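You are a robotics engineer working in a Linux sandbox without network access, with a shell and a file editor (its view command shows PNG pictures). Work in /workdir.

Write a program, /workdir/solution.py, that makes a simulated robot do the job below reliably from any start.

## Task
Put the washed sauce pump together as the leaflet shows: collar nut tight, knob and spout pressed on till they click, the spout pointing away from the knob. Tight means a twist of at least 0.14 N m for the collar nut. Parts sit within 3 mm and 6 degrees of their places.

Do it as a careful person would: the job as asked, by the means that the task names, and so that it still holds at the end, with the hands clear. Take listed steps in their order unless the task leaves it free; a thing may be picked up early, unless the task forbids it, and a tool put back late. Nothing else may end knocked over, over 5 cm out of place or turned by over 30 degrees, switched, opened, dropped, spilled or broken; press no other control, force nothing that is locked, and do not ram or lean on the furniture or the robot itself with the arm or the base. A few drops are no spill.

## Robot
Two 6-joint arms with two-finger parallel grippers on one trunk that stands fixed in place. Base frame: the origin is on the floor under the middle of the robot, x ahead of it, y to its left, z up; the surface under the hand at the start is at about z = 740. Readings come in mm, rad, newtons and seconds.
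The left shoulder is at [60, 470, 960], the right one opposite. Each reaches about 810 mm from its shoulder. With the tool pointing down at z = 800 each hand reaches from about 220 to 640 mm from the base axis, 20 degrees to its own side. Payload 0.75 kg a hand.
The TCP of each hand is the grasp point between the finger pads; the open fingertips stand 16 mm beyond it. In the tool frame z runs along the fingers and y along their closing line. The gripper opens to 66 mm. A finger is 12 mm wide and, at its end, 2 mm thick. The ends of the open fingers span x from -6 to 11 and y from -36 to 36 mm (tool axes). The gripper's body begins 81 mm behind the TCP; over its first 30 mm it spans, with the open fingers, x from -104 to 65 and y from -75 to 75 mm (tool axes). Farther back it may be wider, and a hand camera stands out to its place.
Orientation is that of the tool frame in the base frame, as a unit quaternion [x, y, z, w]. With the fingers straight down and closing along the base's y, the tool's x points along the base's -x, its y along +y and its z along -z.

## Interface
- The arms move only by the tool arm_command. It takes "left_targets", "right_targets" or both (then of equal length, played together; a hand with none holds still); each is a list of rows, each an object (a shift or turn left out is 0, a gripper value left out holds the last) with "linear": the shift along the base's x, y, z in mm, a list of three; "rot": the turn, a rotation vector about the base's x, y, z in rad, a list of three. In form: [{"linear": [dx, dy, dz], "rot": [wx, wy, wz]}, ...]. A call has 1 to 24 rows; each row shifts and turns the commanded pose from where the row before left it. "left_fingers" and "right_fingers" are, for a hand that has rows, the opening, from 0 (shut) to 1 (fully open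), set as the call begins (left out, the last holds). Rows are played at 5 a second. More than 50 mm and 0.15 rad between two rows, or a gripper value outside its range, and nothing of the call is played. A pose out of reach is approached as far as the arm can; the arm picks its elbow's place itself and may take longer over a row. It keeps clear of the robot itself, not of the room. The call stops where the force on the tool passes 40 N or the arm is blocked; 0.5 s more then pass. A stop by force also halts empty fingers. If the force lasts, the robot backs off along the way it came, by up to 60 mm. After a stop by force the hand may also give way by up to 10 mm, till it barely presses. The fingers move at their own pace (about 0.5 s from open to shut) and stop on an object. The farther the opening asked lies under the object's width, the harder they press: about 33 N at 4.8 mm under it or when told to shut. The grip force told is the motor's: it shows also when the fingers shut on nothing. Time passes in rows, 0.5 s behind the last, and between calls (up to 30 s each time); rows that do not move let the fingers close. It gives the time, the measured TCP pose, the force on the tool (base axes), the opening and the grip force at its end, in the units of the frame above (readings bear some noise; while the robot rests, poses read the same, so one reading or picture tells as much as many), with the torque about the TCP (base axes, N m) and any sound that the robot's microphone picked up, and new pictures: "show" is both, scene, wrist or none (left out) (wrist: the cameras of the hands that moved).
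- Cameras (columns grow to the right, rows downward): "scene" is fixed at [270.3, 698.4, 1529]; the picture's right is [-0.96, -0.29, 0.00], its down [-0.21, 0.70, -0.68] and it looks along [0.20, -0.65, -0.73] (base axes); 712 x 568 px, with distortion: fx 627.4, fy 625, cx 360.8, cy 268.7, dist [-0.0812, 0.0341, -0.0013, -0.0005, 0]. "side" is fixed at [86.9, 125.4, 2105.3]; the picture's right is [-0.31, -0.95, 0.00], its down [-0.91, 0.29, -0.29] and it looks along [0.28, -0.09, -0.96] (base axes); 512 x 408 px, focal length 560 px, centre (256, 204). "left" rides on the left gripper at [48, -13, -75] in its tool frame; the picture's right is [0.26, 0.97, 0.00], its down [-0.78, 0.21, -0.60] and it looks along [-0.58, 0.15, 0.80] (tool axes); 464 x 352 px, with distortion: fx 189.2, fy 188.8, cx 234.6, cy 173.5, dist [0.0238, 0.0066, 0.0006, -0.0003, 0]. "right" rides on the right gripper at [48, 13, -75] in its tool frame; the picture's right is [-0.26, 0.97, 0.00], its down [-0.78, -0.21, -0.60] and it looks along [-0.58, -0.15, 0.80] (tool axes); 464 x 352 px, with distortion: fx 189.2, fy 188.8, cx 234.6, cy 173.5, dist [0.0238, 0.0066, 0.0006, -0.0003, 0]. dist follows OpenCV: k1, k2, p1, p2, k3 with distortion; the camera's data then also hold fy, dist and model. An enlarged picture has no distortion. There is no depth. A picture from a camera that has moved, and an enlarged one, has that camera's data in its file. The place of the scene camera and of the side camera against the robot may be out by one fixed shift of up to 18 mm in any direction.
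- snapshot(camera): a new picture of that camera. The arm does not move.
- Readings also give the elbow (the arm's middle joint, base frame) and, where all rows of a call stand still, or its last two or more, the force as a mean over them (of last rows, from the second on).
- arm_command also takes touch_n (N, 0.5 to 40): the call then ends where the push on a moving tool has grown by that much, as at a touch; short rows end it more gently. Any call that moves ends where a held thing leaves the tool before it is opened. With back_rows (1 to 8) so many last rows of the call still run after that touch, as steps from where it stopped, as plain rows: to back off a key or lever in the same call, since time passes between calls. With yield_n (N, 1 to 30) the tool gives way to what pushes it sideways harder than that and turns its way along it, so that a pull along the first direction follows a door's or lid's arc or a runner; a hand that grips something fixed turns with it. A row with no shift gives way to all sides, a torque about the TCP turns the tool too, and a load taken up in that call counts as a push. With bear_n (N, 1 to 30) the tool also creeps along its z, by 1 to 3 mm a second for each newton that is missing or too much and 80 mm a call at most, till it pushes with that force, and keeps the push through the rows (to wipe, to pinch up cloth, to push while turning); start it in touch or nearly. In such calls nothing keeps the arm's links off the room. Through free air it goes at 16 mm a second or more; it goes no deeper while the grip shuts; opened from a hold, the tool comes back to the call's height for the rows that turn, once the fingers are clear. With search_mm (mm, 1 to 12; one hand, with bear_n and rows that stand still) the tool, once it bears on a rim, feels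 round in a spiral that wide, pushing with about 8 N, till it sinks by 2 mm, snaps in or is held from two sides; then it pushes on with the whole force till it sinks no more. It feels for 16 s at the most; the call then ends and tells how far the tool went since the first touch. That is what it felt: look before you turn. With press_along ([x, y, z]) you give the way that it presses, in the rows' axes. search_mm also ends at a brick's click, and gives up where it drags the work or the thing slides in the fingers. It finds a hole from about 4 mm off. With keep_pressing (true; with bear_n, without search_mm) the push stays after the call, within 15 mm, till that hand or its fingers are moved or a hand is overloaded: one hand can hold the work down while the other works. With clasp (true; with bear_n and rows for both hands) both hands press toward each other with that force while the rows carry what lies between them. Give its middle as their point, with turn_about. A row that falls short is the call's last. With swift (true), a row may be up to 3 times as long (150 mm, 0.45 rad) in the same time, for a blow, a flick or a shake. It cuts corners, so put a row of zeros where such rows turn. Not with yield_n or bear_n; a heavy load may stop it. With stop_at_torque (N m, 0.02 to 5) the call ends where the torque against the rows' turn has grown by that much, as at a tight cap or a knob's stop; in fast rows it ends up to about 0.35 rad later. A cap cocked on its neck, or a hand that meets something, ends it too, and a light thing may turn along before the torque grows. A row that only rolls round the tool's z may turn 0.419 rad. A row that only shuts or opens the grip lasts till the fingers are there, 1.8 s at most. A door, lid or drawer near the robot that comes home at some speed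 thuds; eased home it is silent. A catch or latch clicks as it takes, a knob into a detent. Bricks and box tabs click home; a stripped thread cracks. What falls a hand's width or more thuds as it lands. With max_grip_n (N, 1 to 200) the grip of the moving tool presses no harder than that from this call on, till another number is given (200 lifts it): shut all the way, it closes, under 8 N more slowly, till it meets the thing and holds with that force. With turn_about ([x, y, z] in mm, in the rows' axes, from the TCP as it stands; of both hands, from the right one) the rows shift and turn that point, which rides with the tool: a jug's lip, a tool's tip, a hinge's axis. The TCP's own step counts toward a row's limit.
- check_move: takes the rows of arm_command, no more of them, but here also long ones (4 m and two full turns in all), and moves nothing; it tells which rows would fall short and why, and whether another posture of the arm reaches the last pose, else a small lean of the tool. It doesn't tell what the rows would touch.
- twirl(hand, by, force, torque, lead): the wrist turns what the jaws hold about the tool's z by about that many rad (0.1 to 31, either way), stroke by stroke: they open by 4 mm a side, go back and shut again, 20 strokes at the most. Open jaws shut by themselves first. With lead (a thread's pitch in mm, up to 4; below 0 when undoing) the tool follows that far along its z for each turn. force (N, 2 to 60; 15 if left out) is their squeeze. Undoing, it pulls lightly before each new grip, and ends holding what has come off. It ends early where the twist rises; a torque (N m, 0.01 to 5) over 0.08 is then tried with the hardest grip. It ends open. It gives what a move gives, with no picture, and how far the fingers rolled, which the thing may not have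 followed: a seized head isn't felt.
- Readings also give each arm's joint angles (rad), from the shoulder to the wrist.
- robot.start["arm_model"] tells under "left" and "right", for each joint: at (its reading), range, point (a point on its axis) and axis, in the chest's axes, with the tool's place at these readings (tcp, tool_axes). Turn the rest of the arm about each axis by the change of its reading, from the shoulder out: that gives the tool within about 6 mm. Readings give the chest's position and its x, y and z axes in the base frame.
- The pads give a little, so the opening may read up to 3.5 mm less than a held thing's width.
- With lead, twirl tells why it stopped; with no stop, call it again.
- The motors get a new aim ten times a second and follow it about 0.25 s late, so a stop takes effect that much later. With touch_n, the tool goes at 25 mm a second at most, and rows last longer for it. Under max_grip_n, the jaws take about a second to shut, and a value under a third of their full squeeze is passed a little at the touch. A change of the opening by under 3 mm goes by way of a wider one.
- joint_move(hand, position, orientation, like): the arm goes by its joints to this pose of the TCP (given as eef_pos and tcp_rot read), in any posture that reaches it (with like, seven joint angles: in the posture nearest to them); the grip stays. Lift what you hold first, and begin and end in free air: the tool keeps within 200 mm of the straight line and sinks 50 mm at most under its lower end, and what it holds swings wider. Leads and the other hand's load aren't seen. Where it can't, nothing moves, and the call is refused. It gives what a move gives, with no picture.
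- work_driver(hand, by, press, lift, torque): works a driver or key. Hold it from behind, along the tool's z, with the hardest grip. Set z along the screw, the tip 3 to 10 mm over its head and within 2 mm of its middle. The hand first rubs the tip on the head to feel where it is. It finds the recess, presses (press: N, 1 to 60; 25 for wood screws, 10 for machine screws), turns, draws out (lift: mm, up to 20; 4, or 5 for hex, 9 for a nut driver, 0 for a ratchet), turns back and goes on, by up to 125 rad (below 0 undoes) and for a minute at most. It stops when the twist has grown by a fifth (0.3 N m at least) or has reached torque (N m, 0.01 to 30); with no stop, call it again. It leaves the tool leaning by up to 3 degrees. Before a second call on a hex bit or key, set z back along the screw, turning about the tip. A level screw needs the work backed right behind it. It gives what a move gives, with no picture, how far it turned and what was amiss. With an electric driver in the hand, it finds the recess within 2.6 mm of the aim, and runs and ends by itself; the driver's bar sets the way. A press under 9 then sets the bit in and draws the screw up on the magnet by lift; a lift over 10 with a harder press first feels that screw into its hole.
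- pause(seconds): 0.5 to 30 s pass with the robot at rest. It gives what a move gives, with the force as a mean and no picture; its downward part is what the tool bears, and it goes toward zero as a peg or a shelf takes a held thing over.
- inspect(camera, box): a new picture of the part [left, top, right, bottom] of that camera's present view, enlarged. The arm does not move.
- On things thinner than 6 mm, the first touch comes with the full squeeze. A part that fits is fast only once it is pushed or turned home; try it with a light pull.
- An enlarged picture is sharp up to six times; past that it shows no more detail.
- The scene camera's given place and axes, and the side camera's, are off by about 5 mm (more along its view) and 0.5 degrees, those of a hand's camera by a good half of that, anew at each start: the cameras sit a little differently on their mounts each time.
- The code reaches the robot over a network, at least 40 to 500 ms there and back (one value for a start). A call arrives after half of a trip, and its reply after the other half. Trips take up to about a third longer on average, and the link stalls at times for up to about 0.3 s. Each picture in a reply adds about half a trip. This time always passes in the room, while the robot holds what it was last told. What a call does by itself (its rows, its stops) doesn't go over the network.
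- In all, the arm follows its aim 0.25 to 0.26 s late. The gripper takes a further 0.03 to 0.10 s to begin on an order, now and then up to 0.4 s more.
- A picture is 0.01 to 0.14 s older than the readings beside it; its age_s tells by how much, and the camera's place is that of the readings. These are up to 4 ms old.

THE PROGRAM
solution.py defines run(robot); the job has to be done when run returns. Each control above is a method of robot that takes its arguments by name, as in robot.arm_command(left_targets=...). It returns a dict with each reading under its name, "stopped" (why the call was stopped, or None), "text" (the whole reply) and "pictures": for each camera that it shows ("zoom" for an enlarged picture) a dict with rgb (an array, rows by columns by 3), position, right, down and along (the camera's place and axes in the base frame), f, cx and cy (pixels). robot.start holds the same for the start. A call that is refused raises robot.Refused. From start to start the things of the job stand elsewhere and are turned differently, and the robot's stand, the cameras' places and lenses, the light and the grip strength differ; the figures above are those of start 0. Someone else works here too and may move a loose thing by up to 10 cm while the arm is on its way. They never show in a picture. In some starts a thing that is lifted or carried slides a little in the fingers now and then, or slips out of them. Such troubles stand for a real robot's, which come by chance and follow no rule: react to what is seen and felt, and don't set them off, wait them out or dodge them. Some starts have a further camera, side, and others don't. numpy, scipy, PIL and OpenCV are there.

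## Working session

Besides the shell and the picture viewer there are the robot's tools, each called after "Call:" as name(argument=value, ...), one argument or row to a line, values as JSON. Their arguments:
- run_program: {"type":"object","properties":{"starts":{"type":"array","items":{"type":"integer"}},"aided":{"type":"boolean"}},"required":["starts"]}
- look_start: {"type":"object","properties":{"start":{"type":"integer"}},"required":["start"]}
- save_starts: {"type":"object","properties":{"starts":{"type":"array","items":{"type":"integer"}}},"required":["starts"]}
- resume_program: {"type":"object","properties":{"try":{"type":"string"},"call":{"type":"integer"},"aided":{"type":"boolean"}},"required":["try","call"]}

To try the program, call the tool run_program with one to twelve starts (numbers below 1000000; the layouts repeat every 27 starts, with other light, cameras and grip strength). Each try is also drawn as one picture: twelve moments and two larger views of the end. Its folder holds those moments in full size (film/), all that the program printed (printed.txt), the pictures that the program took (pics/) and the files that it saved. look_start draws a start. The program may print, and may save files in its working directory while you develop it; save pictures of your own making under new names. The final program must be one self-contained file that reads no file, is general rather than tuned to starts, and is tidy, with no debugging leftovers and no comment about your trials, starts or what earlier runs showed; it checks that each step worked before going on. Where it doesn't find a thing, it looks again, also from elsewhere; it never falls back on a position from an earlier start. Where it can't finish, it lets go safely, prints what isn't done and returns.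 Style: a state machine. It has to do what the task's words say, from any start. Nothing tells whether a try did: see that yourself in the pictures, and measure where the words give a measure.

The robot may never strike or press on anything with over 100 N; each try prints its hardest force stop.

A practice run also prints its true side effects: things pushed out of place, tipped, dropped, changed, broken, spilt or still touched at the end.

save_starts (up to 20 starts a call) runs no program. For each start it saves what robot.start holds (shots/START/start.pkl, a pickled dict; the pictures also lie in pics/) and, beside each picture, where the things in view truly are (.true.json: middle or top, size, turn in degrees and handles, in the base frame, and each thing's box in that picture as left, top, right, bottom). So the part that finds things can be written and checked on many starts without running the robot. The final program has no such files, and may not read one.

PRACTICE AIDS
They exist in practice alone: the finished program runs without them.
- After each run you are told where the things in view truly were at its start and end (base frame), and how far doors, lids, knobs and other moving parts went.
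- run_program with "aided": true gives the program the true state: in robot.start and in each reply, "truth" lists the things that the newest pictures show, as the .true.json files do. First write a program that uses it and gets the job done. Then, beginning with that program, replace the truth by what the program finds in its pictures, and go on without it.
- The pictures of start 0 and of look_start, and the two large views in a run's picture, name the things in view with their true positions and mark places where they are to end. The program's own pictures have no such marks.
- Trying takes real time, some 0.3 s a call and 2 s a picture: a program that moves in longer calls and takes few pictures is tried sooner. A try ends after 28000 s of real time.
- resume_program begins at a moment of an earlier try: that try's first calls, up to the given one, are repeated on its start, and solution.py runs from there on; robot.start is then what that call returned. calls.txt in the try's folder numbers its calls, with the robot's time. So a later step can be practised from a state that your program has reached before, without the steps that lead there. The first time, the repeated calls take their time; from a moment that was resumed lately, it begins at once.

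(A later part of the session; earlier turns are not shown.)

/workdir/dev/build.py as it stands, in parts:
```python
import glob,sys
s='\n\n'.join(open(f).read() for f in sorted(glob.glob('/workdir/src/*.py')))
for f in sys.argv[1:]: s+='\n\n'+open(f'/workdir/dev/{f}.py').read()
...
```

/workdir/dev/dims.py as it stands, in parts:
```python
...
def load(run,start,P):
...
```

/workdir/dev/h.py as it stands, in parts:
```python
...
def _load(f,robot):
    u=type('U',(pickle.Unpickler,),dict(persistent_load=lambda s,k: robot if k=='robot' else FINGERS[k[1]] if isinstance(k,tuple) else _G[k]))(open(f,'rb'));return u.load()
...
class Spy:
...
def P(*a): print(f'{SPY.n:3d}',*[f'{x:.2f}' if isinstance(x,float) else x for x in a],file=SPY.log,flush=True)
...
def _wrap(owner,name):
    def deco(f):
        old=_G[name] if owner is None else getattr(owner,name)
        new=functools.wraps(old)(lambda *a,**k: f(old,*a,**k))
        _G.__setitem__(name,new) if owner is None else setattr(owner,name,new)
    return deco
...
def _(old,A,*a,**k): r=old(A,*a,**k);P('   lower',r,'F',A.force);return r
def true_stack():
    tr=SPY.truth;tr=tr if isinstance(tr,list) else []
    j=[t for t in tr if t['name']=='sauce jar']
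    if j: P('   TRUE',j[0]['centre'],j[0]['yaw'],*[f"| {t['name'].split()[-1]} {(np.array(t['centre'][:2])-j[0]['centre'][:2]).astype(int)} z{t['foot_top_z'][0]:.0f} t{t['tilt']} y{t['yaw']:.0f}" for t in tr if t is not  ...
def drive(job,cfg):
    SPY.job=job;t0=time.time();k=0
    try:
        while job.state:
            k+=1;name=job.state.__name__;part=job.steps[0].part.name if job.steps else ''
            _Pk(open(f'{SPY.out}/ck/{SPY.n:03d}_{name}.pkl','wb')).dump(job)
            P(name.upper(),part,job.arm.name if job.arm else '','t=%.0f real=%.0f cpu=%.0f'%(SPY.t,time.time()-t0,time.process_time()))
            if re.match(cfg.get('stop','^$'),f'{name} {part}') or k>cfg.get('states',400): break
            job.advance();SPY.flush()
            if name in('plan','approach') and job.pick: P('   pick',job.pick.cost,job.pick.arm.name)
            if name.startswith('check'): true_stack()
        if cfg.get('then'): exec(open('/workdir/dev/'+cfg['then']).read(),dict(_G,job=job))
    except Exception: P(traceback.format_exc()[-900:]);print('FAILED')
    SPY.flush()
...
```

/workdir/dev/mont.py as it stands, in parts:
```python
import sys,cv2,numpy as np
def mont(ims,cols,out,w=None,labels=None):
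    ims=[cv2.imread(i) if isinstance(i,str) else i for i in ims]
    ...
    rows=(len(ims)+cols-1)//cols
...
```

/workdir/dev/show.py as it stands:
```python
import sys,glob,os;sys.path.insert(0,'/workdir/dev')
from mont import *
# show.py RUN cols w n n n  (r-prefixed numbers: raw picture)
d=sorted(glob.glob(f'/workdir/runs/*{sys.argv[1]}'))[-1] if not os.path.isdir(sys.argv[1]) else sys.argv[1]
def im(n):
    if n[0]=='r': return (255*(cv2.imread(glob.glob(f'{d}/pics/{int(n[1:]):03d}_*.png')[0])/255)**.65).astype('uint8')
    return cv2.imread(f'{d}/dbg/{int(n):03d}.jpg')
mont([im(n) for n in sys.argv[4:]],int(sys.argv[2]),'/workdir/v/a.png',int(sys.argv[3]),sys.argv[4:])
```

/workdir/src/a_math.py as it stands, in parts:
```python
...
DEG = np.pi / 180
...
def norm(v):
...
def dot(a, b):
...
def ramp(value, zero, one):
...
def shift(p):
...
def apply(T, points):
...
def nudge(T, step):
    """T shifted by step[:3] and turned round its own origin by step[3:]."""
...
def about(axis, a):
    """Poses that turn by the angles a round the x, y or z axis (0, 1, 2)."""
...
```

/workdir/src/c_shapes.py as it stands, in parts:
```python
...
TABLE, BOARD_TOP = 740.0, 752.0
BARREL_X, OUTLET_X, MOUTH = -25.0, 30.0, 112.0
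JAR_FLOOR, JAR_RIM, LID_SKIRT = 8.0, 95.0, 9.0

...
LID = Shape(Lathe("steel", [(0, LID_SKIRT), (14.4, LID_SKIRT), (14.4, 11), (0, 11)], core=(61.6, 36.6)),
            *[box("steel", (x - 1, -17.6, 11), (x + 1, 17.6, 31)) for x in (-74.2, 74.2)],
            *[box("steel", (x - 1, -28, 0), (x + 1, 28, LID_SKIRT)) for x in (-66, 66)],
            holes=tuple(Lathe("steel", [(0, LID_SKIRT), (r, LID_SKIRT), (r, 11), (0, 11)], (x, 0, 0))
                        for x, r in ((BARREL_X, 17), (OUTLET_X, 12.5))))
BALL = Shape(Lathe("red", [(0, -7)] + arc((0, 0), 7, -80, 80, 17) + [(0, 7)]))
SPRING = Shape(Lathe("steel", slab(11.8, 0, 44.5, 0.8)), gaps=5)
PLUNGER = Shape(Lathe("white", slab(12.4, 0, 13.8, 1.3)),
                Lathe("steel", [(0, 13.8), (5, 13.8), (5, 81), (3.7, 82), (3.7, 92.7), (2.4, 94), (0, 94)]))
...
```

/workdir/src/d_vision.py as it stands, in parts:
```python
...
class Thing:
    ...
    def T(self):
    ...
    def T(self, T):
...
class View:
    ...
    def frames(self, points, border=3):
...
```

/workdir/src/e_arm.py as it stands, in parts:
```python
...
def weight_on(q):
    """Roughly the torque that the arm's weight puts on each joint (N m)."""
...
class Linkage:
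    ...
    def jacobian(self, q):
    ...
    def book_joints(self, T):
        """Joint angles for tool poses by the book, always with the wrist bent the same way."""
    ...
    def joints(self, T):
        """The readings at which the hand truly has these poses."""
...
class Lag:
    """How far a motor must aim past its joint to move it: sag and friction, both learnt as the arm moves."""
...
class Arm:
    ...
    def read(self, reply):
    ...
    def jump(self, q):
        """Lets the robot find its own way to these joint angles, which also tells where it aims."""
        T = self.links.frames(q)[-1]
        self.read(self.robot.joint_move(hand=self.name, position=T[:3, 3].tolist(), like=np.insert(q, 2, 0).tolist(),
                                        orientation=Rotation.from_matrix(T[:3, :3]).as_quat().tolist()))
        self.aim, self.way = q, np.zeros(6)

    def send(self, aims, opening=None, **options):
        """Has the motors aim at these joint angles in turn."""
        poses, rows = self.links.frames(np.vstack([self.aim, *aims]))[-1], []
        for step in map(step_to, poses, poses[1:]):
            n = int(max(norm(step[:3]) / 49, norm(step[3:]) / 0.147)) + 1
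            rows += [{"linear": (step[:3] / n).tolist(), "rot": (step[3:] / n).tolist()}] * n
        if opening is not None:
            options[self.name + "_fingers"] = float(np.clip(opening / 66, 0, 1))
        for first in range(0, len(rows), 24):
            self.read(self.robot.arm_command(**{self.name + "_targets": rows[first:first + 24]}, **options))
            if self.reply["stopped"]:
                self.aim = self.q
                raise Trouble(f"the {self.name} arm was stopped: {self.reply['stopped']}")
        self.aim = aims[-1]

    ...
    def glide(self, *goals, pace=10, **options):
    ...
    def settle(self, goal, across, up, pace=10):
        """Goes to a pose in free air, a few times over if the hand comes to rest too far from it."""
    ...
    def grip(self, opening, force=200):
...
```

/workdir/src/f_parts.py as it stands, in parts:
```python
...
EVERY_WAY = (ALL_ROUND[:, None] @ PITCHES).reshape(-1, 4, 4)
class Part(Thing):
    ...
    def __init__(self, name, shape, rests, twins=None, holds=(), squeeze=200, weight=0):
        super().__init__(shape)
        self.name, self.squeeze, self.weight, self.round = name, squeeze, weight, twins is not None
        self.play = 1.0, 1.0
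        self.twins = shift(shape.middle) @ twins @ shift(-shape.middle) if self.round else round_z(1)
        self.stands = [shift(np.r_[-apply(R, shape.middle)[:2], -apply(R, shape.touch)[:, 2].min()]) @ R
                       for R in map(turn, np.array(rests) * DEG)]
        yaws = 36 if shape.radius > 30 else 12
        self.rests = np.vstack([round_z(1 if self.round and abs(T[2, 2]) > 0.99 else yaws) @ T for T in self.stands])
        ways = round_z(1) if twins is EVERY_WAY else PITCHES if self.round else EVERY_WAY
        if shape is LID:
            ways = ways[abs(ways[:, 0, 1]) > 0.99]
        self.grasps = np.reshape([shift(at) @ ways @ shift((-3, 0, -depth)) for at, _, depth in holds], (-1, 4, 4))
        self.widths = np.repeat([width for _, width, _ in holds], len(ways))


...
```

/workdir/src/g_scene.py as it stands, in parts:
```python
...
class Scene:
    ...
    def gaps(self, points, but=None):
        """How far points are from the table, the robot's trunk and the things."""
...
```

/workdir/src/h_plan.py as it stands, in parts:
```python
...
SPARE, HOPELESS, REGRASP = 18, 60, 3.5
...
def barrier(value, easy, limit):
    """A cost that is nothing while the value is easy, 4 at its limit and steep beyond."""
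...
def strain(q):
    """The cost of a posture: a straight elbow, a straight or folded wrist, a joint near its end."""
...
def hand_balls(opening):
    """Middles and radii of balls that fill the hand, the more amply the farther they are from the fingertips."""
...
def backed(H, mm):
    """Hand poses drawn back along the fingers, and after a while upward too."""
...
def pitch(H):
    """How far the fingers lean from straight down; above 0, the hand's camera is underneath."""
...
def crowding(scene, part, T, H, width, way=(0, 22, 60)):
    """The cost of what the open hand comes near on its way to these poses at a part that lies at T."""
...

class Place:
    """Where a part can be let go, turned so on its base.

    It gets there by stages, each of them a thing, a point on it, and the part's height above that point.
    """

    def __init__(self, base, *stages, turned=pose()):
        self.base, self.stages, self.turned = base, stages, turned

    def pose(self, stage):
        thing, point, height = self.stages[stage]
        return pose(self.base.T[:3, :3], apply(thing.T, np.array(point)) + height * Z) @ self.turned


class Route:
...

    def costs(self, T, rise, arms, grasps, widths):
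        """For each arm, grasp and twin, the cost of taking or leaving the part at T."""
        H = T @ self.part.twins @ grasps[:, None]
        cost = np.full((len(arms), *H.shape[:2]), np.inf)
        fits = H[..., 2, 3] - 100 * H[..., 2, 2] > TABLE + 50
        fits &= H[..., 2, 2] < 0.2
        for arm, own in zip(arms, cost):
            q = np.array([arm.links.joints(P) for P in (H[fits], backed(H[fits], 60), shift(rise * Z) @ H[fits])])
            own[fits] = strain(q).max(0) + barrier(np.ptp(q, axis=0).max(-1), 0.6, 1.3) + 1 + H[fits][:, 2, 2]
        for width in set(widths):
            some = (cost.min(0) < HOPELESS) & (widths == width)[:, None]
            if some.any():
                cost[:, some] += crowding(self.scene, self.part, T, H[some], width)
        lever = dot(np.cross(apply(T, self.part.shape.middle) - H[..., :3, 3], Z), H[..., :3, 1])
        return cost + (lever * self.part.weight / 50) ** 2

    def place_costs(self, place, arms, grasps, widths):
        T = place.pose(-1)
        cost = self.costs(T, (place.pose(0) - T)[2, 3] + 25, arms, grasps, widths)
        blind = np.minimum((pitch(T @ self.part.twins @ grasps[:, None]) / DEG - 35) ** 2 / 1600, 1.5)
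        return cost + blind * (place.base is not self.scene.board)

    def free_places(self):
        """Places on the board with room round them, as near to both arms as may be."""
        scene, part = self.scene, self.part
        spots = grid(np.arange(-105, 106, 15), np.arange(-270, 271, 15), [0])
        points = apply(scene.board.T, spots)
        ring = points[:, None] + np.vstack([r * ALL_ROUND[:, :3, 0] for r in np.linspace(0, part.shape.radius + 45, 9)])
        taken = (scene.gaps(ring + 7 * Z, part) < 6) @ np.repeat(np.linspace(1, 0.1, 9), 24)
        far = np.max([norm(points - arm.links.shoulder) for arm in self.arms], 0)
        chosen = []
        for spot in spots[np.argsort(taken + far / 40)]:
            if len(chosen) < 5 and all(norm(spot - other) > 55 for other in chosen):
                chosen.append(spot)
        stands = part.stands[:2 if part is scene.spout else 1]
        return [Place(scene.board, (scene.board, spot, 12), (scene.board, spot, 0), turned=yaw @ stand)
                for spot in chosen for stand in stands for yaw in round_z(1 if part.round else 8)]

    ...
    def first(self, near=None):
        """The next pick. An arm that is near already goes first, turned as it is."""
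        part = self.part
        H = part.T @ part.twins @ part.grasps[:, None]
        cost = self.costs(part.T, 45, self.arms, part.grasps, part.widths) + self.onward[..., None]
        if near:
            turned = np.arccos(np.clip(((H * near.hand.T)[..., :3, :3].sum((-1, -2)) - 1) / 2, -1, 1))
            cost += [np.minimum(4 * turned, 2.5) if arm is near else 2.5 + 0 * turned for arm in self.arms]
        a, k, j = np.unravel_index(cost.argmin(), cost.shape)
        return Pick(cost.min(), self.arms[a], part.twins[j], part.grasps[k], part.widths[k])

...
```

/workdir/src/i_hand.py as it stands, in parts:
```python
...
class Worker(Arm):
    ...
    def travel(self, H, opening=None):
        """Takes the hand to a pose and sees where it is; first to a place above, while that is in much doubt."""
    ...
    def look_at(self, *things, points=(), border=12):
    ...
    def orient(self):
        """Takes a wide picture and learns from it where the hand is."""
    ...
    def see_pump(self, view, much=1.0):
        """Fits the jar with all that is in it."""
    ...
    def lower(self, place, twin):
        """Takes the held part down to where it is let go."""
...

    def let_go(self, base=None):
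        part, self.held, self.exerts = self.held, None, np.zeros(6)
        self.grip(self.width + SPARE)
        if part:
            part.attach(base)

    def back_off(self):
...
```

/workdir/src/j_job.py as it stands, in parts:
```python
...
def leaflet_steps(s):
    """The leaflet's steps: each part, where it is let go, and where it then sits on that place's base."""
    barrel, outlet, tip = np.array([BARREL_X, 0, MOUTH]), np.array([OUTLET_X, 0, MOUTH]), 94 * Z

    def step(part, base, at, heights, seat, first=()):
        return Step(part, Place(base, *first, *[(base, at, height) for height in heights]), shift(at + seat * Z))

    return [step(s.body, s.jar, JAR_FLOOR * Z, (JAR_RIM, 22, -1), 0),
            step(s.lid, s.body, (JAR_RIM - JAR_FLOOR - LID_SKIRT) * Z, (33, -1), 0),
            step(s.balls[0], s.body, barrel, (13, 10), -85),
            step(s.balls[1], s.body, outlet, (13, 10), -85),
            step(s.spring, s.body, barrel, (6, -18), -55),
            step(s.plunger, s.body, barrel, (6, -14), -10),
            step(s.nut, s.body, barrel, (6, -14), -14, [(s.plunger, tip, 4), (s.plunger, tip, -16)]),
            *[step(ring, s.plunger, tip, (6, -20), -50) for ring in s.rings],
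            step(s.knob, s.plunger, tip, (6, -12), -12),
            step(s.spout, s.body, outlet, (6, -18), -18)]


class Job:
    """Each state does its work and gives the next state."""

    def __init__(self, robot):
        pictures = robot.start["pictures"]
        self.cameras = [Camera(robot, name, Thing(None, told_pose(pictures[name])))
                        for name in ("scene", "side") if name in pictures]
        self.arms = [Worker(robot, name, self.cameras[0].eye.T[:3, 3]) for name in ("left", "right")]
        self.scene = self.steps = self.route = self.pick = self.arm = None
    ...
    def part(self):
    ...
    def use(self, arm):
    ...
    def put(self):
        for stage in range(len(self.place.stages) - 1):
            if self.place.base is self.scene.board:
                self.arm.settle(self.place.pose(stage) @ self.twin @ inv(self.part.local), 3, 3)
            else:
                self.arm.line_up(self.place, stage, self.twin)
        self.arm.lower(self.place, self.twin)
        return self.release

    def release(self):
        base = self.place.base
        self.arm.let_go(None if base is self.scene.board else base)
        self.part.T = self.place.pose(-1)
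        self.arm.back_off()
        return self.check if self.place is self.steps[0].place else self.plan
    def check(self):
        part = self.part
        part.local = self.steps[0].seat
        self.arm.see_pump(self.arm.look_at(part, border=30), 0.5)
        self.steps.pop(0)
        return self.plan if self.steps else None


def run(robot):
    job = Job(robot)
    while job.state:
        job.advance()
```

```bash
cd /workdir && d=$(ls -d runs/* | tail -1); echo $d; sed 's/  */ /g;s/\.0,/,/g' $d/log.txt | grep -v -e settle -e 'grip [46]' | cut -c1-240 | head -70
```

```text
runs/014_start0
195 RELEASE collar nut left t=0 real=0 cpu=1
196 0 -60 [ 0.1 -0. -0. ][-0.3 0. 0.1] F [-10. 5. -0.] M [9. 3. 3.] nut [525, 75, 873.0] y-103 t3 body [525, 52, 816.0] y-90 t0 jar [525, 50, 799.0] y-90 t0
197 grip 59.80 0.00 [0.3 0.2 0.2] F [ 5. -3.5 0.5]
201 1 -60 [-0.9 0.3 0.7][ 0.1 -0. -0.4] F [-11. 6. -1.] M [-13. -12. 10.] nut [526, 75, 871.0] y137 t0 body [526, 51, 816.0] y-91 t0 jar [525, 50, 799.0] y-90 t0
206 2 -60 [-1.6 -0.1 1.3][ 0.1 -0.2 -0.7] F [-12. 7. 1.] M [ 6. -22. 9.] nut [526, 75, 870.0] y18 t0 body [526, 51, 816.0] y-91 t0 jar [525, 50, 799.0] y-90 t0
211 3 -60 [-1. -0. 3.2][-0.1 -0. -0.3] F [-12. 7. 1.] M [ 6. -27. 9.] nut [526, 75, 869.0] y-102 t0 body [526, 51, 816.0] y-91 t0 jar [525, 50, 799.0] y-90 t0
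216 4 -60 [-1.5 -0.5 2.5][-0. -0. -0.7] F [-11. 7. 3.] M [ 0. -11. 5.] nut [526, 76, 868.0] y138 t0 body [526, 52, 816.0] y-91 t0 jar [525, 50, 799.0] y-90 t0
221 5 -60 [-1.7 -0.7 4.6][-0.2 -0.1 -0.4] F [-12. 6. 0.] M [ -5. -20. 7.] nut [527, 75, 868.0] y18 t0 body [526, 52, 816.0] y-91 t0 jar [525, 50, 799.0] y-90 t0
226 6 -60 [-2.1 -1.1 6. ][-0.3 -0.2 -0.5] F [-14. 8. 1.] M [ 5. -14. 10.] nut [527, 75, 867.0] y-102 t0 body [526, 51, 816.0] y-91 t0 jar [525, 50, 799.0] y-90 t0
249 7 -54 [-0.6 -0.9 8.5][-0.2 -0.1 -0.4] F [-12. 6. 1.] M [ -2. -16. 16.] nut [525, 76, 866.0] y145 t0 body [525, 52, 816.0] y-91 t0 jar [525, 50, 799.0] y-90 t0
250 7 -60 [-0.3 -0.6 8.6][-0.1 -0.1 -0.5] F [-12. 6. -0.] M [ 0. -14. 11.] nut [525, 76, 866.0] y140 t0 body [525, 52, 816.0] y-91 t0 jar [525, 50, 799.0] y-90 t0
274 8 -60 [-0.8 -0.2 7.5][ 0.1 -0.2 -0.6] F [-12. 8. 1.] M [11. -3. 9.] nut [526, 75, 865.0] y20 t0 body [525, 52, 816.0] y-92 t0 jar [525, 50, 799.0] y-90 t0
296 9 -48 [-1.1 0.8 8.8][ 0.3 -0. -0.7] F [-12. 7. 2.] M [ 5. -7. 22.] nut [526, 75, 865.0] y-87 t0 body [525, 52, 816.0] y-92 t0 jar [525, 50, 799.0] y-90 t0
297 9 -54 [-0.9 1. 9.2][ 0.1 -0.3 -0.5] F [-13. 7. 2.] M [ 7. 3. 22.] nut [526, 75, 865.0] y-92 t0 body [525, 52, 816.0] y-92 t0 jar [525, 50, 799.0] y-90 t0
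298 9 -60 [-0.2 2.3 9.2][ 0.5 -0.5 -0.3] F [-12. 6. 1.] M [ 4. -3. 30.] nut [526, 75, 864.0] y-95 t0 body [525, 52, 816.0] y-92 t0 jar [525, 50, 799.0] y-90 t0
304 10 54 [-3.8 -1.2 7.6][ 0.5 0.7 -0.9] F [ 10. -12. 0.] M [ 9. 3. 29.] nut [526, 76, 864.0] y-96 t0 body [525, 52, 816.0] y-92 t0 jar [525, 50, 799.0] y-90 t0
305 10 48 [-3.6 -1.2 8.6][ 0.8 0.6 -0.8] F [ 9. -12. 1.] M [19. -2. 32.] nut [526, 76, 864.0] y-102 t0 body [525, 52, 816.0] y-92 t0 jar [525, 50, 799.0] y-90 t0
306 10 42 [-4.3 -1. 8.4][ 0.9 0.3 -1.4] F [ 10. -12. 1.] M [18. -1. 49.] nut [526, 76, 864.0] y-105 t0 body [525, 52, 816.0] y-92 t0 jar [525, 50, 799.0] y-90 t0
307 10 36 [-4.9 -1.1 8.3][ 1. 0.6 -1.1] F [ 10. -11. -0.] M [ 4. -3. 43.] nut [525, 76, 865.0] y-105 t1 body [525, 52, 816.0] y-92 t1 jar [525, 50, 799.0] y-90 t0
308 10 30 [-4.8 -0.4 8.3][ 1.2 0.5 -1.2] F [ 11. -11. 0.] M [-4. 2. 28.] nut [525, 76, 865.0] y-105 t1 body [524, 52, 816.0] y-92 t1 jar [525, 50, 799.0] y-90 t0
309 10 24 [-5.5 0.9 7.8][ 1.3 0.7 -1.1] F [ 14. -14. 0.] M [ 6. -10. 36.] nut [524, 76, 865.0] y-106 t1 body [524, 52, 817.0] y-92 t1 jar [524, 50, 799.0] y-91 t0
310 10 18 [-3.7 2.3 7.5][ 1.3 0.6 -0.8] F [ 13. -14. 0.] M [10. -6. 35.] nut [521, 76, 865.0] y-108 t1 body [520, 52, 817.0] y-94 t1 jar [521, 50, 799.0] y-93 t0
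311 10 12 [-3.7 3.2 7.1][ 1.2 0.7 -1. ] F [ 12. -13. 1.] M [ 3. 1. 43.] nut [519, 77, 865.0] y-109 t1 body [518, 52, 817.0] y-96 t1 jar [518, 50, 799.0] y-94 t0
312 10 6 [-2.3 5.2 6.9][ 1.6 0.5 -0.5] F [ 13. -13. 0.] M [-2. 1. 29.] nut [517, 77, 865.0] y-109 t1 body [516, 53, 817.0] y-96 t1 jar [517, 50, 799.0] y-95 t0
313 10 0 [-1.2 5.2 6.7][ 1.5 0.7 -1. ] F [ 10. -12. 0.] M [-11. -20. 41.] nut [516, 78, 865.0] y-110 t1 body [514, 54, 817.0] y-96 t1 jar [515, 50, 799.0] y-96 t0
314 10 -6 [1. 7.3 6.8][ 1.1 0.4 -0.2] F [-5. 2. 1.] M [ 3. -14. 23.] nut [514, 79, 865.0] y-111 t1 body [511, 55, 817.0] y-98 t1 jar [513, 51, 799.0] y-97 t0
316 nut [515, 77, 864.0] y-110 t0 body [512, 53, 816.0] y-97 t0 jar [513, 51, 799.0] y-97 t0
319 orient 0.57 [5.9 2. 2.4][-1. 1.1 -0. ] at [527. 97. 934.] pitch 28
320 track jar 0.61 [-7.7 -1.6 2. ][-2.2 0.5 -3. ]
320 [-24.4 0.2 89.1]
320 PLAN ring left t=458 real=0 cpu=3
320 pick 0.95 left
320 APPROACH ring left t=458 real=1 cpu=4
322 orient 0.77 [-3.1 -3.1 2.7][-0.2 0.2 -0.5] at [299. 138. 824.] pitch 23
323 loose ring 0.78 [-2.9 -2.8 4.2][-0.6 0.8 -1. ]
323 pick 0.46 left
323 TAKE ring left t=465 real=8 cpu=5
325 track ring 0.94 [ 0.2 0.7 -0.6][ 0.1 0.4 -1.6]
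327 grip 20.80 9.40 [ 3.2 -1.4 0.4] F [-0.8 1.4 2.7]
329 track ring 0.91 [ 2.1 0.4 -0.2][ 0.4 -0.5 -2. ]
329 CARRY ring left t=474 real=15 cpu=6
331 orient 0.62 [ 2.6 0. -0.3][ 0. 0.4 -0.2] at [532. 88. 977.] pitch 22
331 track ring 0.93 [ 0.6 -0.7 -1. ][-0.8 1. -0.6]
331 track jar 0.79 [-0.8 1.7 -1.4][ 0.6 -0.7 -0. ]
331 PUT ring left t=480 real=22 cpu=7
334 track ring 0.95 [-0.6 0.6 0.7][ 0.3 -0.7 0. ]
334 track jar 0.82 [-0.2 -1.3 -0.1][-0.1 0. -0.7]
337 track ring 0.95 [-0. 0.1 0.1][ 0.3 -0.3 0. ]
337 track jar 0.88 [-0.7 0.8 -0.1][0.1 0. 0.1]
339 track ring 0.95 [ 0. 0. -0.][ 0. -0.1 1.1]
339 track jar 0.88 [ 0.2 -1. -0.1][-0.3 -0. 0. ]
340 lower 0.82 F [ 1. -0.4 3. ]
340 RELEASE ring left t=490 real=36 cpu=9
341 grip 38.70 0.00 [-0.4 0.3 -2.9] F [ 2.6 -2.2 2.8]
342 CHECK ring left t=493 real=37 cpu=9
343 track jar 0.74 [-1. 1.1 0.2][ 1. 1. -0.4]
343 TRUE [513, 51, 799.0] -97.00 | body [-1 2] z760 t0 y-97 | lid [-1 1] z840 t0 y-96 | plunger [ 2 26] z831 t0 y-5 | ring [ 2 26] z878 t0 y-55 | nut [ 2 26] z851 t0 y-110
343 PLAN ring left t=493 real=39 cpu=10
343 pick 2.45 right
343 APPROACH ring left t=493 real=39 cpu=10
349 orient 0.63 [-2.6 3.5 0.5][-1.6 -0. -1.6] at [ 584. -152. 817.] pitch 51
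350 loose ring 0.83 [ 1.1 -0.6 0. ][-0.8 -0.2 -1.3]
350 pick 2.50 right
350 TAKE ring right t=509 real=53 cpu=11
352 track ring 0.91 [ 0.7 0.6 -0.1][ 0.2 -0.1 0. ]
354 grip 21.30 10.30 [1. 1.3 0.1] F [-9.4 -3.1 4.5]
356 track ring 0.88 [-0.3 0.1 0.4][-0.9 0.5 3.5]
356 CARRY ring right t=518 real=61 cpu=11
359 orient 0.68 [3. 2.9 2.9][ 0.2 0.5 -0.5] at [521. 84. 979.] pitch 53
359 track ring 0.82 [ 1.3 1.6 -0.6][ 1. 1.7 -0.3]
```

```bash
cd /workdir && grep -h heard runs/01[34]*/log.txt | head -3; python3 - <<'E'
import pickle
r=pickle.load(open('runs/012_start0/rec/104.pkl','rb'))[2];print([k for k in r],r.get('heard'))
E
python3 - <<'E'
def sub(f,*pairs):
    s=open(f).read()
    for a,b in zip(pairs[::2],pairs[1::2]):
        assert a in s,(f,a);s=s.replace(a,b)
    open(f,'w').write(s)
open('/workdir/dev/ed.py','w').write('''def sub(f,*pairs):
    f='/workdir/'+f;s=open(f).read()
    for a,b in zip(pairs[::2],pairs[1::2]):
        assert a in s,(f,a);s=s.replace(a,b)
    open(f,'w').write(s)
def cut(f,a,b,new):
    "replace from a up to (not including) b; b None: to the end"
    f='/workdir/'+f;s=open(f).read();i=s.index(a);j=len(s) if b is None else s.index(b,i+1)
    open(f,'w').write(s[:i]+new+s[j:])
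''')
import sys;sys.path.insert(0,'/workdir/dev')
from ed import *
cut('src/h_plan.py','    def costs(self','    def free_places','''    def place_costs(self, place, arms, grasps, widths):
        T, (thing, point, _) = place.pose(-1), place.stages[0]
        cost = hold_costs(self.scene, self.part, T, (place.pose(0) - T)[2, 3] + 25, arms, grasps, widths)
        if place.base is self.scene.board:
            return cost
        H = place.pose(0) @ self.part.twins @ grasps[:, None]
        x, _, z = np.moveaxis(((apply(thing.T, np.array(point)) - H[..., None, :3, 3]) @ H[..., :3, :3])[..., 0, :], -1, 0)
        liked = -25 if self.part.shape is BALL else 30
        return cost + 2 * ramp((x - 48) / (z + 75), -0.15, 0.1) + np.minimum((pitch(H) / DEG - liked) ** 2 / 1600, 1.2)

''')
sub('src/h_plan.py','class Place:','''def hold_costs(scene, part, T, rise, arms, grasps, widths):
    """For each arm, grasp and twin, the cost of taking or leaving the part at T."""
    H = T @ part.twins @ grasps[:, None]
    cost = np.full((len(arms), *H.shape[:2]), np.inf)
    fits = (H[..., 2, 3] - 100 * H[..., 2, 2] > TABLE + 50) & (H[..., 2, 2] < 0.2)
    for arm, own in zip(arms, cost):
        q = np.array([arm.links.joints(P) for P in (H[fits], backed(H[fits], 60), shift(rise * Z) @ H[fits])])
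        own[fits] = strain(q).max(0) + barrier(np.ptp(q, axis=0).max(-1), 0.6, 1.3) + 1 + H[fits][:, 2, 2]
    for width in set(widths):
        some = (cost.min(0) < HOPELESS) & (widths == width)[:, None]
        if some.any():
            cost[:, some] += crowding(scene, part, T, H[some], width)
    lever = dot(np.cross(apply(T, part.shape.middle) - H[..., :3, 3], Z), H[..., :3, 1])
    return cost + (lever * part.weight / 50) ** 2


def best_stroke(scene, arms, nut, T):
    """The arm, its first grasp and the angle for the easiest long stroke that turns a nut at T clockwise."""
    cost, strokes = hold_costs(scene, nut, T, 10, arms, nut.grasps, nut.widths), []
    q = np.array([arm.links.joints((T @ nut.twins @ nut.grasps[:, None]).reshape(-1, 4, 4)) for arm in arms])
    q = q.reshape(*cost.shape, 6)
    cost = cost + barrier(abs(q - np.roll(q, 1, 2)).max(-1), 0.5, 0.9)
    for n in range(2, 10):
        total = np.max([np.roll(cost, k, 2) for k in range(n + 1)], 0) + 16 / n
        a, k, j = np.unravel_index(total.argmin(), total.shape)
        strokes.append((total.min(), arms[a], nut.twins[j] @ nut.grasps[k], n * 15 * DEG))
    return min(strokes, key=lambda stroke: stroke[0])[1:]


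def vantage(scene, arm, eye, target):
    """An easy pose of the hand, near its present one, that puts its camera at eye with the target in view."""
    H = shift(eye) @ EVERY_WAY @ shift(-arm.eye.local[:3, 3])
    H = H[abs(np.arctan2(*((target - eye) @ H[:, :3, :3]).T[::2]) + 22 * DEG) < 20 * DEG]
    q, (middles, radii) = arm.links.joints(H), hand_balls(arm.width)
    cost = strain(q) + barrier((scene.gaps(apply(H, middles)) - radii).min(1), 15, 5) + norm(q - arm.q)
    return H[cost.argmin()]


class Place:''','self.costs(part.T, 45,','hold_costs(self.scene, part, part.T, 45,')

sub('src/i_hand.py','''    def let_go(''','''    def press(self, most):
        """Presses the held part down ever harder till it clicks, and eases off. Gives whether it clicked."""
        H, clicked = self.hand.T, False
        for force in np.arange(4, most + 1, 4):
            self.exerts[2] = -force
            self.glide(shift((self.hand.T - H)[2, 3] * Z) @ H, free=False)
            if clicked := "click" in self.reply["text"]:
                break
        for self.exerts[2] in -force / 2, 0:
            self.glide(shift((self.hand.T - H)[2, 3] * Z) @ H, free=False)
        return clicked

    def swing(self, axis, grasp, first, last, **options):
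        """Takes the hand round the z axis of a pose, from one angle to another."""
        angles = np.linspace(first, last, int(abs(last - first) / 0.13) + 2)[1:]
        self.glide(*(axis @ about(2, angles) @ grasp), pace=45, **options)

    def twist(self):
        """The torque that the hand meets round the upright, as its last joint feels it."""
        return self.torque @ self.hand.T[:3, 2] / self.hand.T[2, 2]

    def let_go(''')
cut('src/j_job.py','    return [step(s.body','class Job','''    return [step(s.body, s.jar, JAR_FLOOR * Z, (22, -1), 0, [(s.jar, JAR_RIM * Z, 8)]),
            step(s.lid, s.body, (JAR_RIM - JAR_FLOOR - LID_SKIRT) * Z, (31, -2), 0),
            step(s.balls[0], s.body, barrel, (13, 11), -88),
            step(s.balls[1], s.body, outlet, (13, 11), -34),
            step(s.spring, s.body, barrel, (6, -18), -86),
            step(s.plunger, s.body, barrel, (6, -33), -41),
            step(s.nut, s.body, barrel, (6, -14), -12, [(s.plunger, tip, 4), (s.plunger, tip, -17)]),
            *[step(ring, s.plunger, tip, (6, -24), seat) for ring, seat in zip(s.rings, (-47, -35))],
            step(s.knob, s.plunger, tip, (6, -12), -12),
            step(s.spout, s.body, outlet, (6, -18), -18)]


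''')
sub('src/j_job.py','''        self.arm.lower(self.place, self.twin)
        return self.release
''','''        self.arm.lower(self.place, self.twin)
        snaps = self.part in (self.scene.knob, self.scene.spout) and self.place is self.steps[0].place
        return self.press if snaps else self.release

    def press(self):
        self.arm.press(32)
        return self.release
''','''        part.local = self.steps[0].seat
        self.arm.see_pump(self.arm.look_at(part, border=30), 0.5)
        self.steps.pop(0)
        return self.plan if self.steps else None
''','''        part.local = self.steps[0].seat
        if part.shape in (BALL, SPRING):
            mouth = apply(self.scene.body.T, self.place.stages[0][1])
            self.arm.travel(vantage(self.scene, self.arm, mouth + 125 * Z, mouth), 40)
        self.arm.see_pump(self.arm.look_at(part, border=30), 0.5)
        return self.screw if part is self.scene.nut else self.next_step

    def screw(self):
        scene, nut = self.scene, self.part
        arm, grasp, stroke = best_stroke(scene, self.arms, nut, scene.body.T @ shift((BARREL_X, 0, NUT_HOME)))
        self.use(arm)
        arm.see_pump(arm.travel(backed(nut.T @ grasp, 60), 62))
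        arm.glide(backed(nut.T @ grasp, 22))
        self.stroke, self.turned, self.twists = (grasp, stroke), 0, []
        return self.turn_nut

    def turn_nut(self):
        arm, nut, (grasp, stroke) = self.arm, self.part, self.stroke
        arm.see_pump(arm.look_at(nut, border=30), 0.6)
        axis = pose(self.scene.body.T[:3, :3], nut.T[:3, 3])
        arm.settle(axis @ grasp, 1.5, 3)
        arm.grip(0, 20)
        arm.exerts[2] = -3
        near = self.turned + stroke > 2.7 * 2 * np.pi
        angles, tight = -np.linspace(0, stroke, int(stroke / (8 * DEG if near else 70 * DEG)) + 2), False
        for first, last in zip(angles, angles[1:]):
            arm.swing(axis, grasp, first, last, free=False)
            self.twists.append(arm.twist())
            if tight := min(self.twists[-2:]) - np.median(self.twists) > 0.18:
                break
        self.turned -= last
        nut.local = shift(last / (2 * np.pi) * THREAD * Z) @ nut.local
        arm.exerts[2] = 0
        arm.glide(arm.hand.T, free=False)
        arm.grip(62)
        if tight:
            arm.back_off()
            arm.see_pump(arm.orient(), 2)
            return self.next_step
        arm.swing(axis, grasp, last, 0)
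        return self.turn_nut

    def next_step(self):
        self.steps.pop(0)
        return self.plan if self.steps else None
''')
sub('src/c_shapes.py','JAR_FLOOR, JAR_RIM, LID','NUT_HOME, THREAD = 90.5, 3.0\nJAR_FLOOR, JAR_RIM, LID')
sub('src/f_parts.py','self.play = 1.0, 1.0','self.play = 1.0, (2.0 if shape is PLUNGER else 1.0)')
sub('dev/h.py',"def true_stack","""@_wrap(Worker,'twist')
def _(old,A):
    r=old(A);T={t['name'].split()[-1]:t for t in SPY.truth};P('   twist',r,A.torque[2],*[f"{k} {T[k]['foot_top_z'][0]:.0f} y{T[k]['yaw']:.0f}" for k in('nut','jar') if k in T],A.scene.nut.local[2,3]);return r
@_wrap(Arm,'follow')
def _(old,A,*a,**k):
    old(A,*a,**k)
    if A.exerts[2]<-3.5: P('   push',A.exerts[2],A.hand.T[:3,3],A.force,A.torque)
def true_stack""")
E
echo '{"resume":"/workdir/runs/012_start0/ck/195_release.pkl","patch":"S=job.scene;S.plunger.local=shift((-25,0,71));job.steps=leaflet_steps(S)[6:];job.place=job.steps[0].place;S.knob.T=turn(np.pi*X,S.knob.middle)@S.knob.T"}' > dev/cfg.json; python3 dev/build.py h
cat > dev/lg <<'E'
#!/bin/bash
# lg RUN from to [grep -v pattern]
d=$(ls -d /workdir/runs/*$1 | tail -1)
awk -v a=${2:-0} -v b=${3:-99999} '{if($1~/^[0-9]+$/)n=$1} n>=a&&n<=b' $d/log.txt | sed 's/  */ /g;s/\.0,/,/g;s/\[ /[/g;s/ \]/]/g;s/ real=.*//' | grep -Ev "${4:-ZZZZ}" | cut -c1-${W:-200}
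E
chmod +x dev/lg
```

```text
['stopped', 'text', 't', 'left_eef_pos', 'left_tcp_rot', 'left_wrist_force', 'left_mean force', 'left_ft_torque', 'left_gripper_width', 'left_grasp_force', 'left_joint angles', 'left_elbow', 'right_eef_pos', 'right_tcp_rot', 'right_wrist_force', 'right_mean force', 'right_ft_torque', 'right_gripper_width', 'right_grasp_force', 'right_joint angles', 'right_elbow', "left joints allow a turn about the tool's z of", 'chest position', 'chest axes', 'heard', 'truth', 'pictures'] thud
1844 lines
```

Call:
resume_program(
  try="012_start0",
  call=195,
  aided=true,
)

```text
start 0: the program ran to its end; ended at 634 s after 227 calls; force stops 1, the hardest at 40 N; side effects: pump knob is still touched; picture: runs/015_start0/film.png
truly, at the start (base frame, mm): pump body middle [448.0, -167.0, 808.0], turned -40.0 degrees; jar lid middle [524.0, 284.0, 768.0], turned 103.0 degrees; valve ball middle [390.0, -42.0, 766.0], turned 90.0 degrees; valve ball middle [390.0, -95.0, 766.0], turned 90.0 degrees; pump spring middle [529.0, 161.0, 774.0], turned 3.0 degrees; pump plunger middle [310.0, 368.0, 787.0], turned 118.0 degrees; portion ring middle [590.0, -123.0, 758.0], turned -50.0 degrees; portion ring middle [317.0, 142.0, 746.0], turned 1.0 degrees; collar nut middle [316.0, 47.0, 760.0], turned -180.0 degrees; plunger knob middle [287.0, 216.0, 751.0], turned -90.0 degrees; pump spout middle [610.0, 49.0, 764.0], turned -89.0 degrees; sauce jar middle [525.0, 50.0, 799.0], turned -90.0 degrees; draining board middle [475.0, 50.0, 757.0], turned -90.0 degrees
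truly, at the end (base frame, mm): pump body middle [522.0, 53.0, 816.0], turned -94.0 degrees; jar lid middle [522.0, 52.0, 856.0], turned -94.0 degrees; pump plunger middle [524.0, 76.0, 878.0], turned -2.0 degrees; portion ring middle [524.0, 76.0, 896.0], turned -84.0 degrees; portion ring middle [524.0, 76.0, 884.0], turned -40.0 degrees; collar nut middle [524.0, 77.0, 864.0], turned -47.0 degrees; plunger knob middle [524.0, 76.0, 924.0], turned -177.0 degrees; pump spout middle [610.0, 49.0, 764.0], turned -89.0 degrees; sauce jar middle [522.0, 51.0, 799.0], turned -93.0 degrees; draining board middle [475.0, 50.0, 757.0], turned -90.0 degrees; leaflet middle [855.0, 59.0, 873.0], turned -80.0 degrees; red napkin middle [386.0, 506.0, 765.0], its own corners [[406.0, 493.0, 743.0], [313.0, 586.0, 743.0], [307.0, 543.0, 743.0], [381.0, 459.0, 743.0]], 24% lying open
FAILED
```

```bash
cd /workdir && dev/lg start0 | grep twist | awk 'NR%4==0 || NR>34' | tr '\n' ';'; dev/lg start0 | sed -n '/PLAN knob/,$p' | grep -v settle
```

```text
215 twist -0.01 0.11 nut 856 y138 jar 752 y-90 96.71;231 twist 0.05 0.10 nut 855 y-41 jar 752 y-90 95.49;247 twist 0.14 0.06 nut 854 y140 jar 752 y-90 93.72;263 twist 0.05 0.09 nut 853 y-37 jar 752 y-90 92.27;280 twist 0.12 0.15 nut 852 y145 jar 752 y-90 90.87;290 twist -0.03 0.08 nut 852 y115 jar 752 y-90 90.66;294 twist -0.00 0.10 nut 851 y86 jar 752 y-90 90.66;298 twist 0.02 0.09 nut 851 y56 jar 752 y-90 90.66;307 twist 0.03 0.08 nut 851 y34 jar 752 y-90 89.68;308 twist 0.03 0.07 nut 851 y26 jar 752 y-90 89.68;309 twist 0.03 0.08 nut 851 y19 jar 752 y-90 89.68;310 twist 0.09 0.09 nut 851 y12 jar 752 y-90 89.68;311 twist 0.04 0.13 nut 851 y4 jar 752 y-90 89.68;312 twist -0.01 0.07 nut 851 y-4 jar 752 y-90 89.68;313 twist 0.01 0.09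 nut 851 y-11 jar 752 y-90 89.68;314 twist 0.14 0.12 nut 851 y-18 jar 752 y-90 89.68;315 twist 0.19 0.23 nut 851 y-26 jar 752 y-90 89.68;316 twist 0.25 0.30 nut 851 y-33 jar 752 y-90 89.68;323 twist 0.16 0.27 nut 851 y-40 jar 752 y-90 89.33;324 twist 0.68 0.75 nut 851 y-44 jar 752 y-90 89.33;325 twist 0.61 0.68 nut 851 y-47 jar 752 y-93 89.33;372 PLAN knob right t=548
372 pick 8.97 left
372 APPROACH knob right t=548
378 orient 0.67 [-1.2 0.5 0.4][0.6 -0. 0.3] at [292. 252. 815.] pitch 37
379 loose knob 0.67 [-1.6 -4.6 -1.9][5.1 -0.5 -8.9]
379 pick 12.30 left
379 TAKE knob left t=564
381 track knob 0.67 [-0.5 0.9 1.5][-1. 1. -0.4]
384 grip 34.30 33.10 [2.3 -1.7 -0.] F [-3.3 5.7 6.8]
386 track knob 0.68 [0.3 -0.1 0.8][1.9 -0.5 1.5]
386 CARRY knob left t=573
388 orient 0.76 [-0.5 -3.2 -0.4][0.1 0.1 -0.3] at [527. 24. 926.] pitch 39
388 track knob 0.85 [0.3 -0.9 -0.4][4.1 0.9 -0.1]
388 track jar 0.70 [-0.3 1.1 0.4][0.2 -0.1 -0.5]
388 PUT knob left t=579
391 track knob 0.74 [0.3 -1.1 -0.5][1.1 0.2 -1.]
391 track jar 0.76 [-0.3 1.2 -0.2][0.2 0.1 0.1]
393 track knob 0.72 [-0.4 2.3 1.][-5.5 -1.1 -1.3]
393 track jar 0.87 [-0.1 0.3 -0.3][0.1 0.1 0.]
396 track knob 0.69 [0.4 -0.6 -0.3][1.1 0.7 -0.2]
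396 track jar 0.88 [-0.1 0.4 0.7][0. -0. 0.2]
397 lower 0.61 F [10.8 -8.5 -2.5]
397 RELEASE knob left t=588
398 grip 52.50 0.20 [-0.7 0.5 -0.2] F [5.1 -5.4 -3.8]
399 PLAN knob left t=590
399 pick 3.23 right
399 APPROACH knob left t=590
405 orient 0.57 [-2.2 1.1 -2.3][-1.3 0.1 -0.4] at [522. -23. 909.] pitch 82
406 loose knob 0.40 [0.2 4.3 -1.8][-6.8 0.2 -8.2]
406 pick 3.64 right
406 TAKE knob right t=607
408 track knob 0.66 [1.6 2. 0.5][-1.9 1.7 -0.1]
410 grip 35.10 32.80 [0.3 0.2 0.1] F [-5.6 -3.5 2.9]
412 track knob 0.56 [0.1 3.7 4.5][5.8 -2.4 -1.]
412 CARRY knob right t=615
415 orient 0.79 [2.6 -2.4 -1.9][-0.3 1.6 0.5] at [521. 73. 964.] pitch -94
415 track knob 0.70 [-3.8 -1.9 2.1][-3.1 5.4 -1.2]
415 track jar 0.88 [-0.2 0.9 -0.2][0.7 0.1 -1.]
415 PUT knob right t=625
417 track knob 0.54 [-0.5 -0.8 0.6][-1. 0.9 -1.]
417 track jar 0.81 [0.7 0.4 0.4][-0. -0.1 -0.1]
418 lower 3.12 F [-6.2 -7.8 4.9]
418 PRESS knob right t=630
419 push -4.00 [527.2 78.5 922.8] [-4.3 -5.8 9.9] [0. 0. -0.]
420 push -8.00 [527.9 77.3 922.] [3. 5.4 9.8] [0. -0.1 -0.2]
421 ! heard: snap
421 push -12.00 [528.1 77.5 922.] [-5.9 -6.6 30.8] [0. -0.1 -0.2]
422 ! stops so far: 1, the hardest at 40 N / stopped in row 1 (right hand): the force on the tool passed its limit at 40 N (the readings are from after the stop); the commanded pose is now the measure
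422 Z) @ H, free=False)
 ~~~~~~~~~~^^^^^^^^^^^^^^^^^^^^^^^^^^^^^^^^^^^^^^^^^^^^^^^^^^^^
 File "solution.py", line 1031, in glide
 self.follow(self.line(goals, pace), **options)
 ~~~~~~~~~~~^^^^^^^^^^^^^^^^^^^^^^^^^^^^^^^^^^^
 File "solution.py", line 1787, in <lambda>
 new=functools.wraps(old)(lambda *a,**k: f(old,*a,**k))
 ~^^^^^^^^^^^^
 File "solution.py", line 1817, in _
 old(A,*a,**k)
 ~~~^^^^^^^^^^
 File "solution.py", line 1017, in follow
 self.send(aims, **options)
 ~~~~~~~~~^^^^^^^^^^^^^^^^^
 File "solution.py", line 1001, in send
 raise Trouble(f"the {self.name} arm was stopped: {self.reply['stopped']}")
<run_path>.Trouble: the right arm was stopped: stopped in row 1 (right hand): the force on the tool passed its limit at 40 N (the readings are from after the stop); the commanded pose is now the measu
```

```bash
cd /workdir && cat > dev/rp.py <<'E'
import sys;sys.path.insert(0,'/workdir/dev')
import glob,os
for _f in sorted(glob.glob('/workdir/src/*.py'))+['/workdir/dev/h.py']: exec(compile(open(_f).read(),_f,'exec'))
from mont import mont
def rdir(r): return sorted(glob.glob(f'/workdir/runs/*{r}'))[-1]
def replay(r,ck,out='/workdir/v/rp'):
    d=rdir(r);f=sorted(glob.glob(f'{d}/ck/{ck}*.pkl'))[0];job=_load(f,Spy(None,int(os.path.basename(f).split('_')[0]),out,d));SPY.job=job;return job
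def rec(r,n): return pickle.load(open(f'{rdir(r)}/rec/{n:03d}.pkl','rb'))
E
cat > dev/t_k.py <<'E'
exec(open('/workdir/dev/rp.py').read())
np.set_printoptions(precision=2)
r='015_start0';print(rec(r,422)[2]['text'][-420:])
job=replay(r,'195');D=[]
cmd={A.name:A.links.frames(A.aim)[-1] for A in job.arms}
for n in range(196,422):
    nm,k,rep=rec(r,n)
    for A in job.arms:
        if nm=='joint_move' and k['hand']==A.name: cmd[A.name]=pose(Rotation.from_quat(k['orientation']).as_matrix(),k['position'])
        if A.name+'_targets' in k:
            for row in k[A.name+'_targets']: cmd[A.name]=nudge(cmd[A.name],np.r_[row['linear'],row['rot']])
            A.read(rep);aim=A.links.book_joints(cmd[A.name]);tau=-np.r_[A.force/1e3,A.torque]@A.links.jacobian(A.q)
            d=(aim-A.q+Lag.SAG*weight_on(A.q))*1e3;D.append((d,tau))
            if n>415 or 322<n<326: print(n,d.round(),tau,A.q)
D=np.array(D)
for j in range(6): print(j,np.polyfit(D[:,1,j],D[:,0,j],1),np.corrcoef(D[:,0,j],D[:,1,j])[0,1],D[:,:,j].std(0))
E
python3 dev/t_k.py; python3 dev/show.py 015_start0 3 520 379 393 406 408 412 417
```

```text
 1.033, -0.496]
right_elbow: [220.1, -223.1, 1042.1]
right joints allow a turn about the tool's z of: [3.491, -2.443]
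chest position: [0.0, 0.1, 959.9]
chest axes: [[1.0, 0.0, 0.0001], [0.0, 1.0, 0.0], [-0.0001, 0.0, 1.0]]
stops so far: 1, the hardest at 40 N
stopped in row 1 (right hand): the force on the tool passed its limit at 40 N (the readings are from after the stop); the commanded pose is now the measured one
323 [ -8.  -4.  27.  12.   6. -16.] [-0.4   1.98  4.23  0.2   2.36 -0.14] [ 0.74  0.68  1.26 -0.23  0.72  0.47]
324 [ -7.  -3.  27.   8.   2. -30.] [-0.95  1.74  3.87 -0.41  2.14 -0.59] [ 0.72  0.67  1.28 -0.11  0.69  0.27]
325 [ -6.  -1.  24.  -2.   6. -25.] [-0.47  1.13  2.87 -0.4   1.69 -0.53] [0.69 0.66 1.29 0.02 0.68 0.03]
416 [ -6.  18. -15.   0.   2.   3.] [ 0.77  2.52  0.31 -0.25 -1.52 -0.01] [ 1.    1.04  1.11 -2.37  1.01 -0.55]
418 [-5. 16. -6. -0. -2.  2.] [ 0.47  2.96  0.67 -0.11 -1.59  0.03] [ 1.    1.09  1.08 -2.42  1.05 -0.5 ]
419 [ -6.  32.   9.  19. -16.  -1.] [ 0.53  6.7   3.19  0.5  -2.3  -0.03] [ 1.    1.1   1.07 -2.42  1.04 -0.5 ]
420 [ -6.  32.  30.  23. -29.   1.] [-0.83  7.16  4.79  1.35 -1.11  0.06] [ 1.    1.1   1.07 -2.41  1.03 -0.5 ]
421 [ -4.  92.  39.  44. -48.  -0.] [ 0.24 21.32 11.53  2.47 -5.91  0.06] [ 0.99  1.09  1.07 -2.42  1.03 -0.49]
0 [ 2.5 -2.1] 0.3746449937338857 [5.84 0.87]
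1 [4.55 0.83] 0.7097355194085737 [15.44  2.41]
2 [ 2.77 14.05] 0.3977734263227458 [14.91  2.14]
3 [11.77 -1.34] 0.5683146855215789 [7.38 0.36]
4 [ 1.39 -5.16] 0.2266140845173482 [9.7  1.58]
5 [45.46 -1.05] 0.4052137000783535 [9.86 0.09]
```

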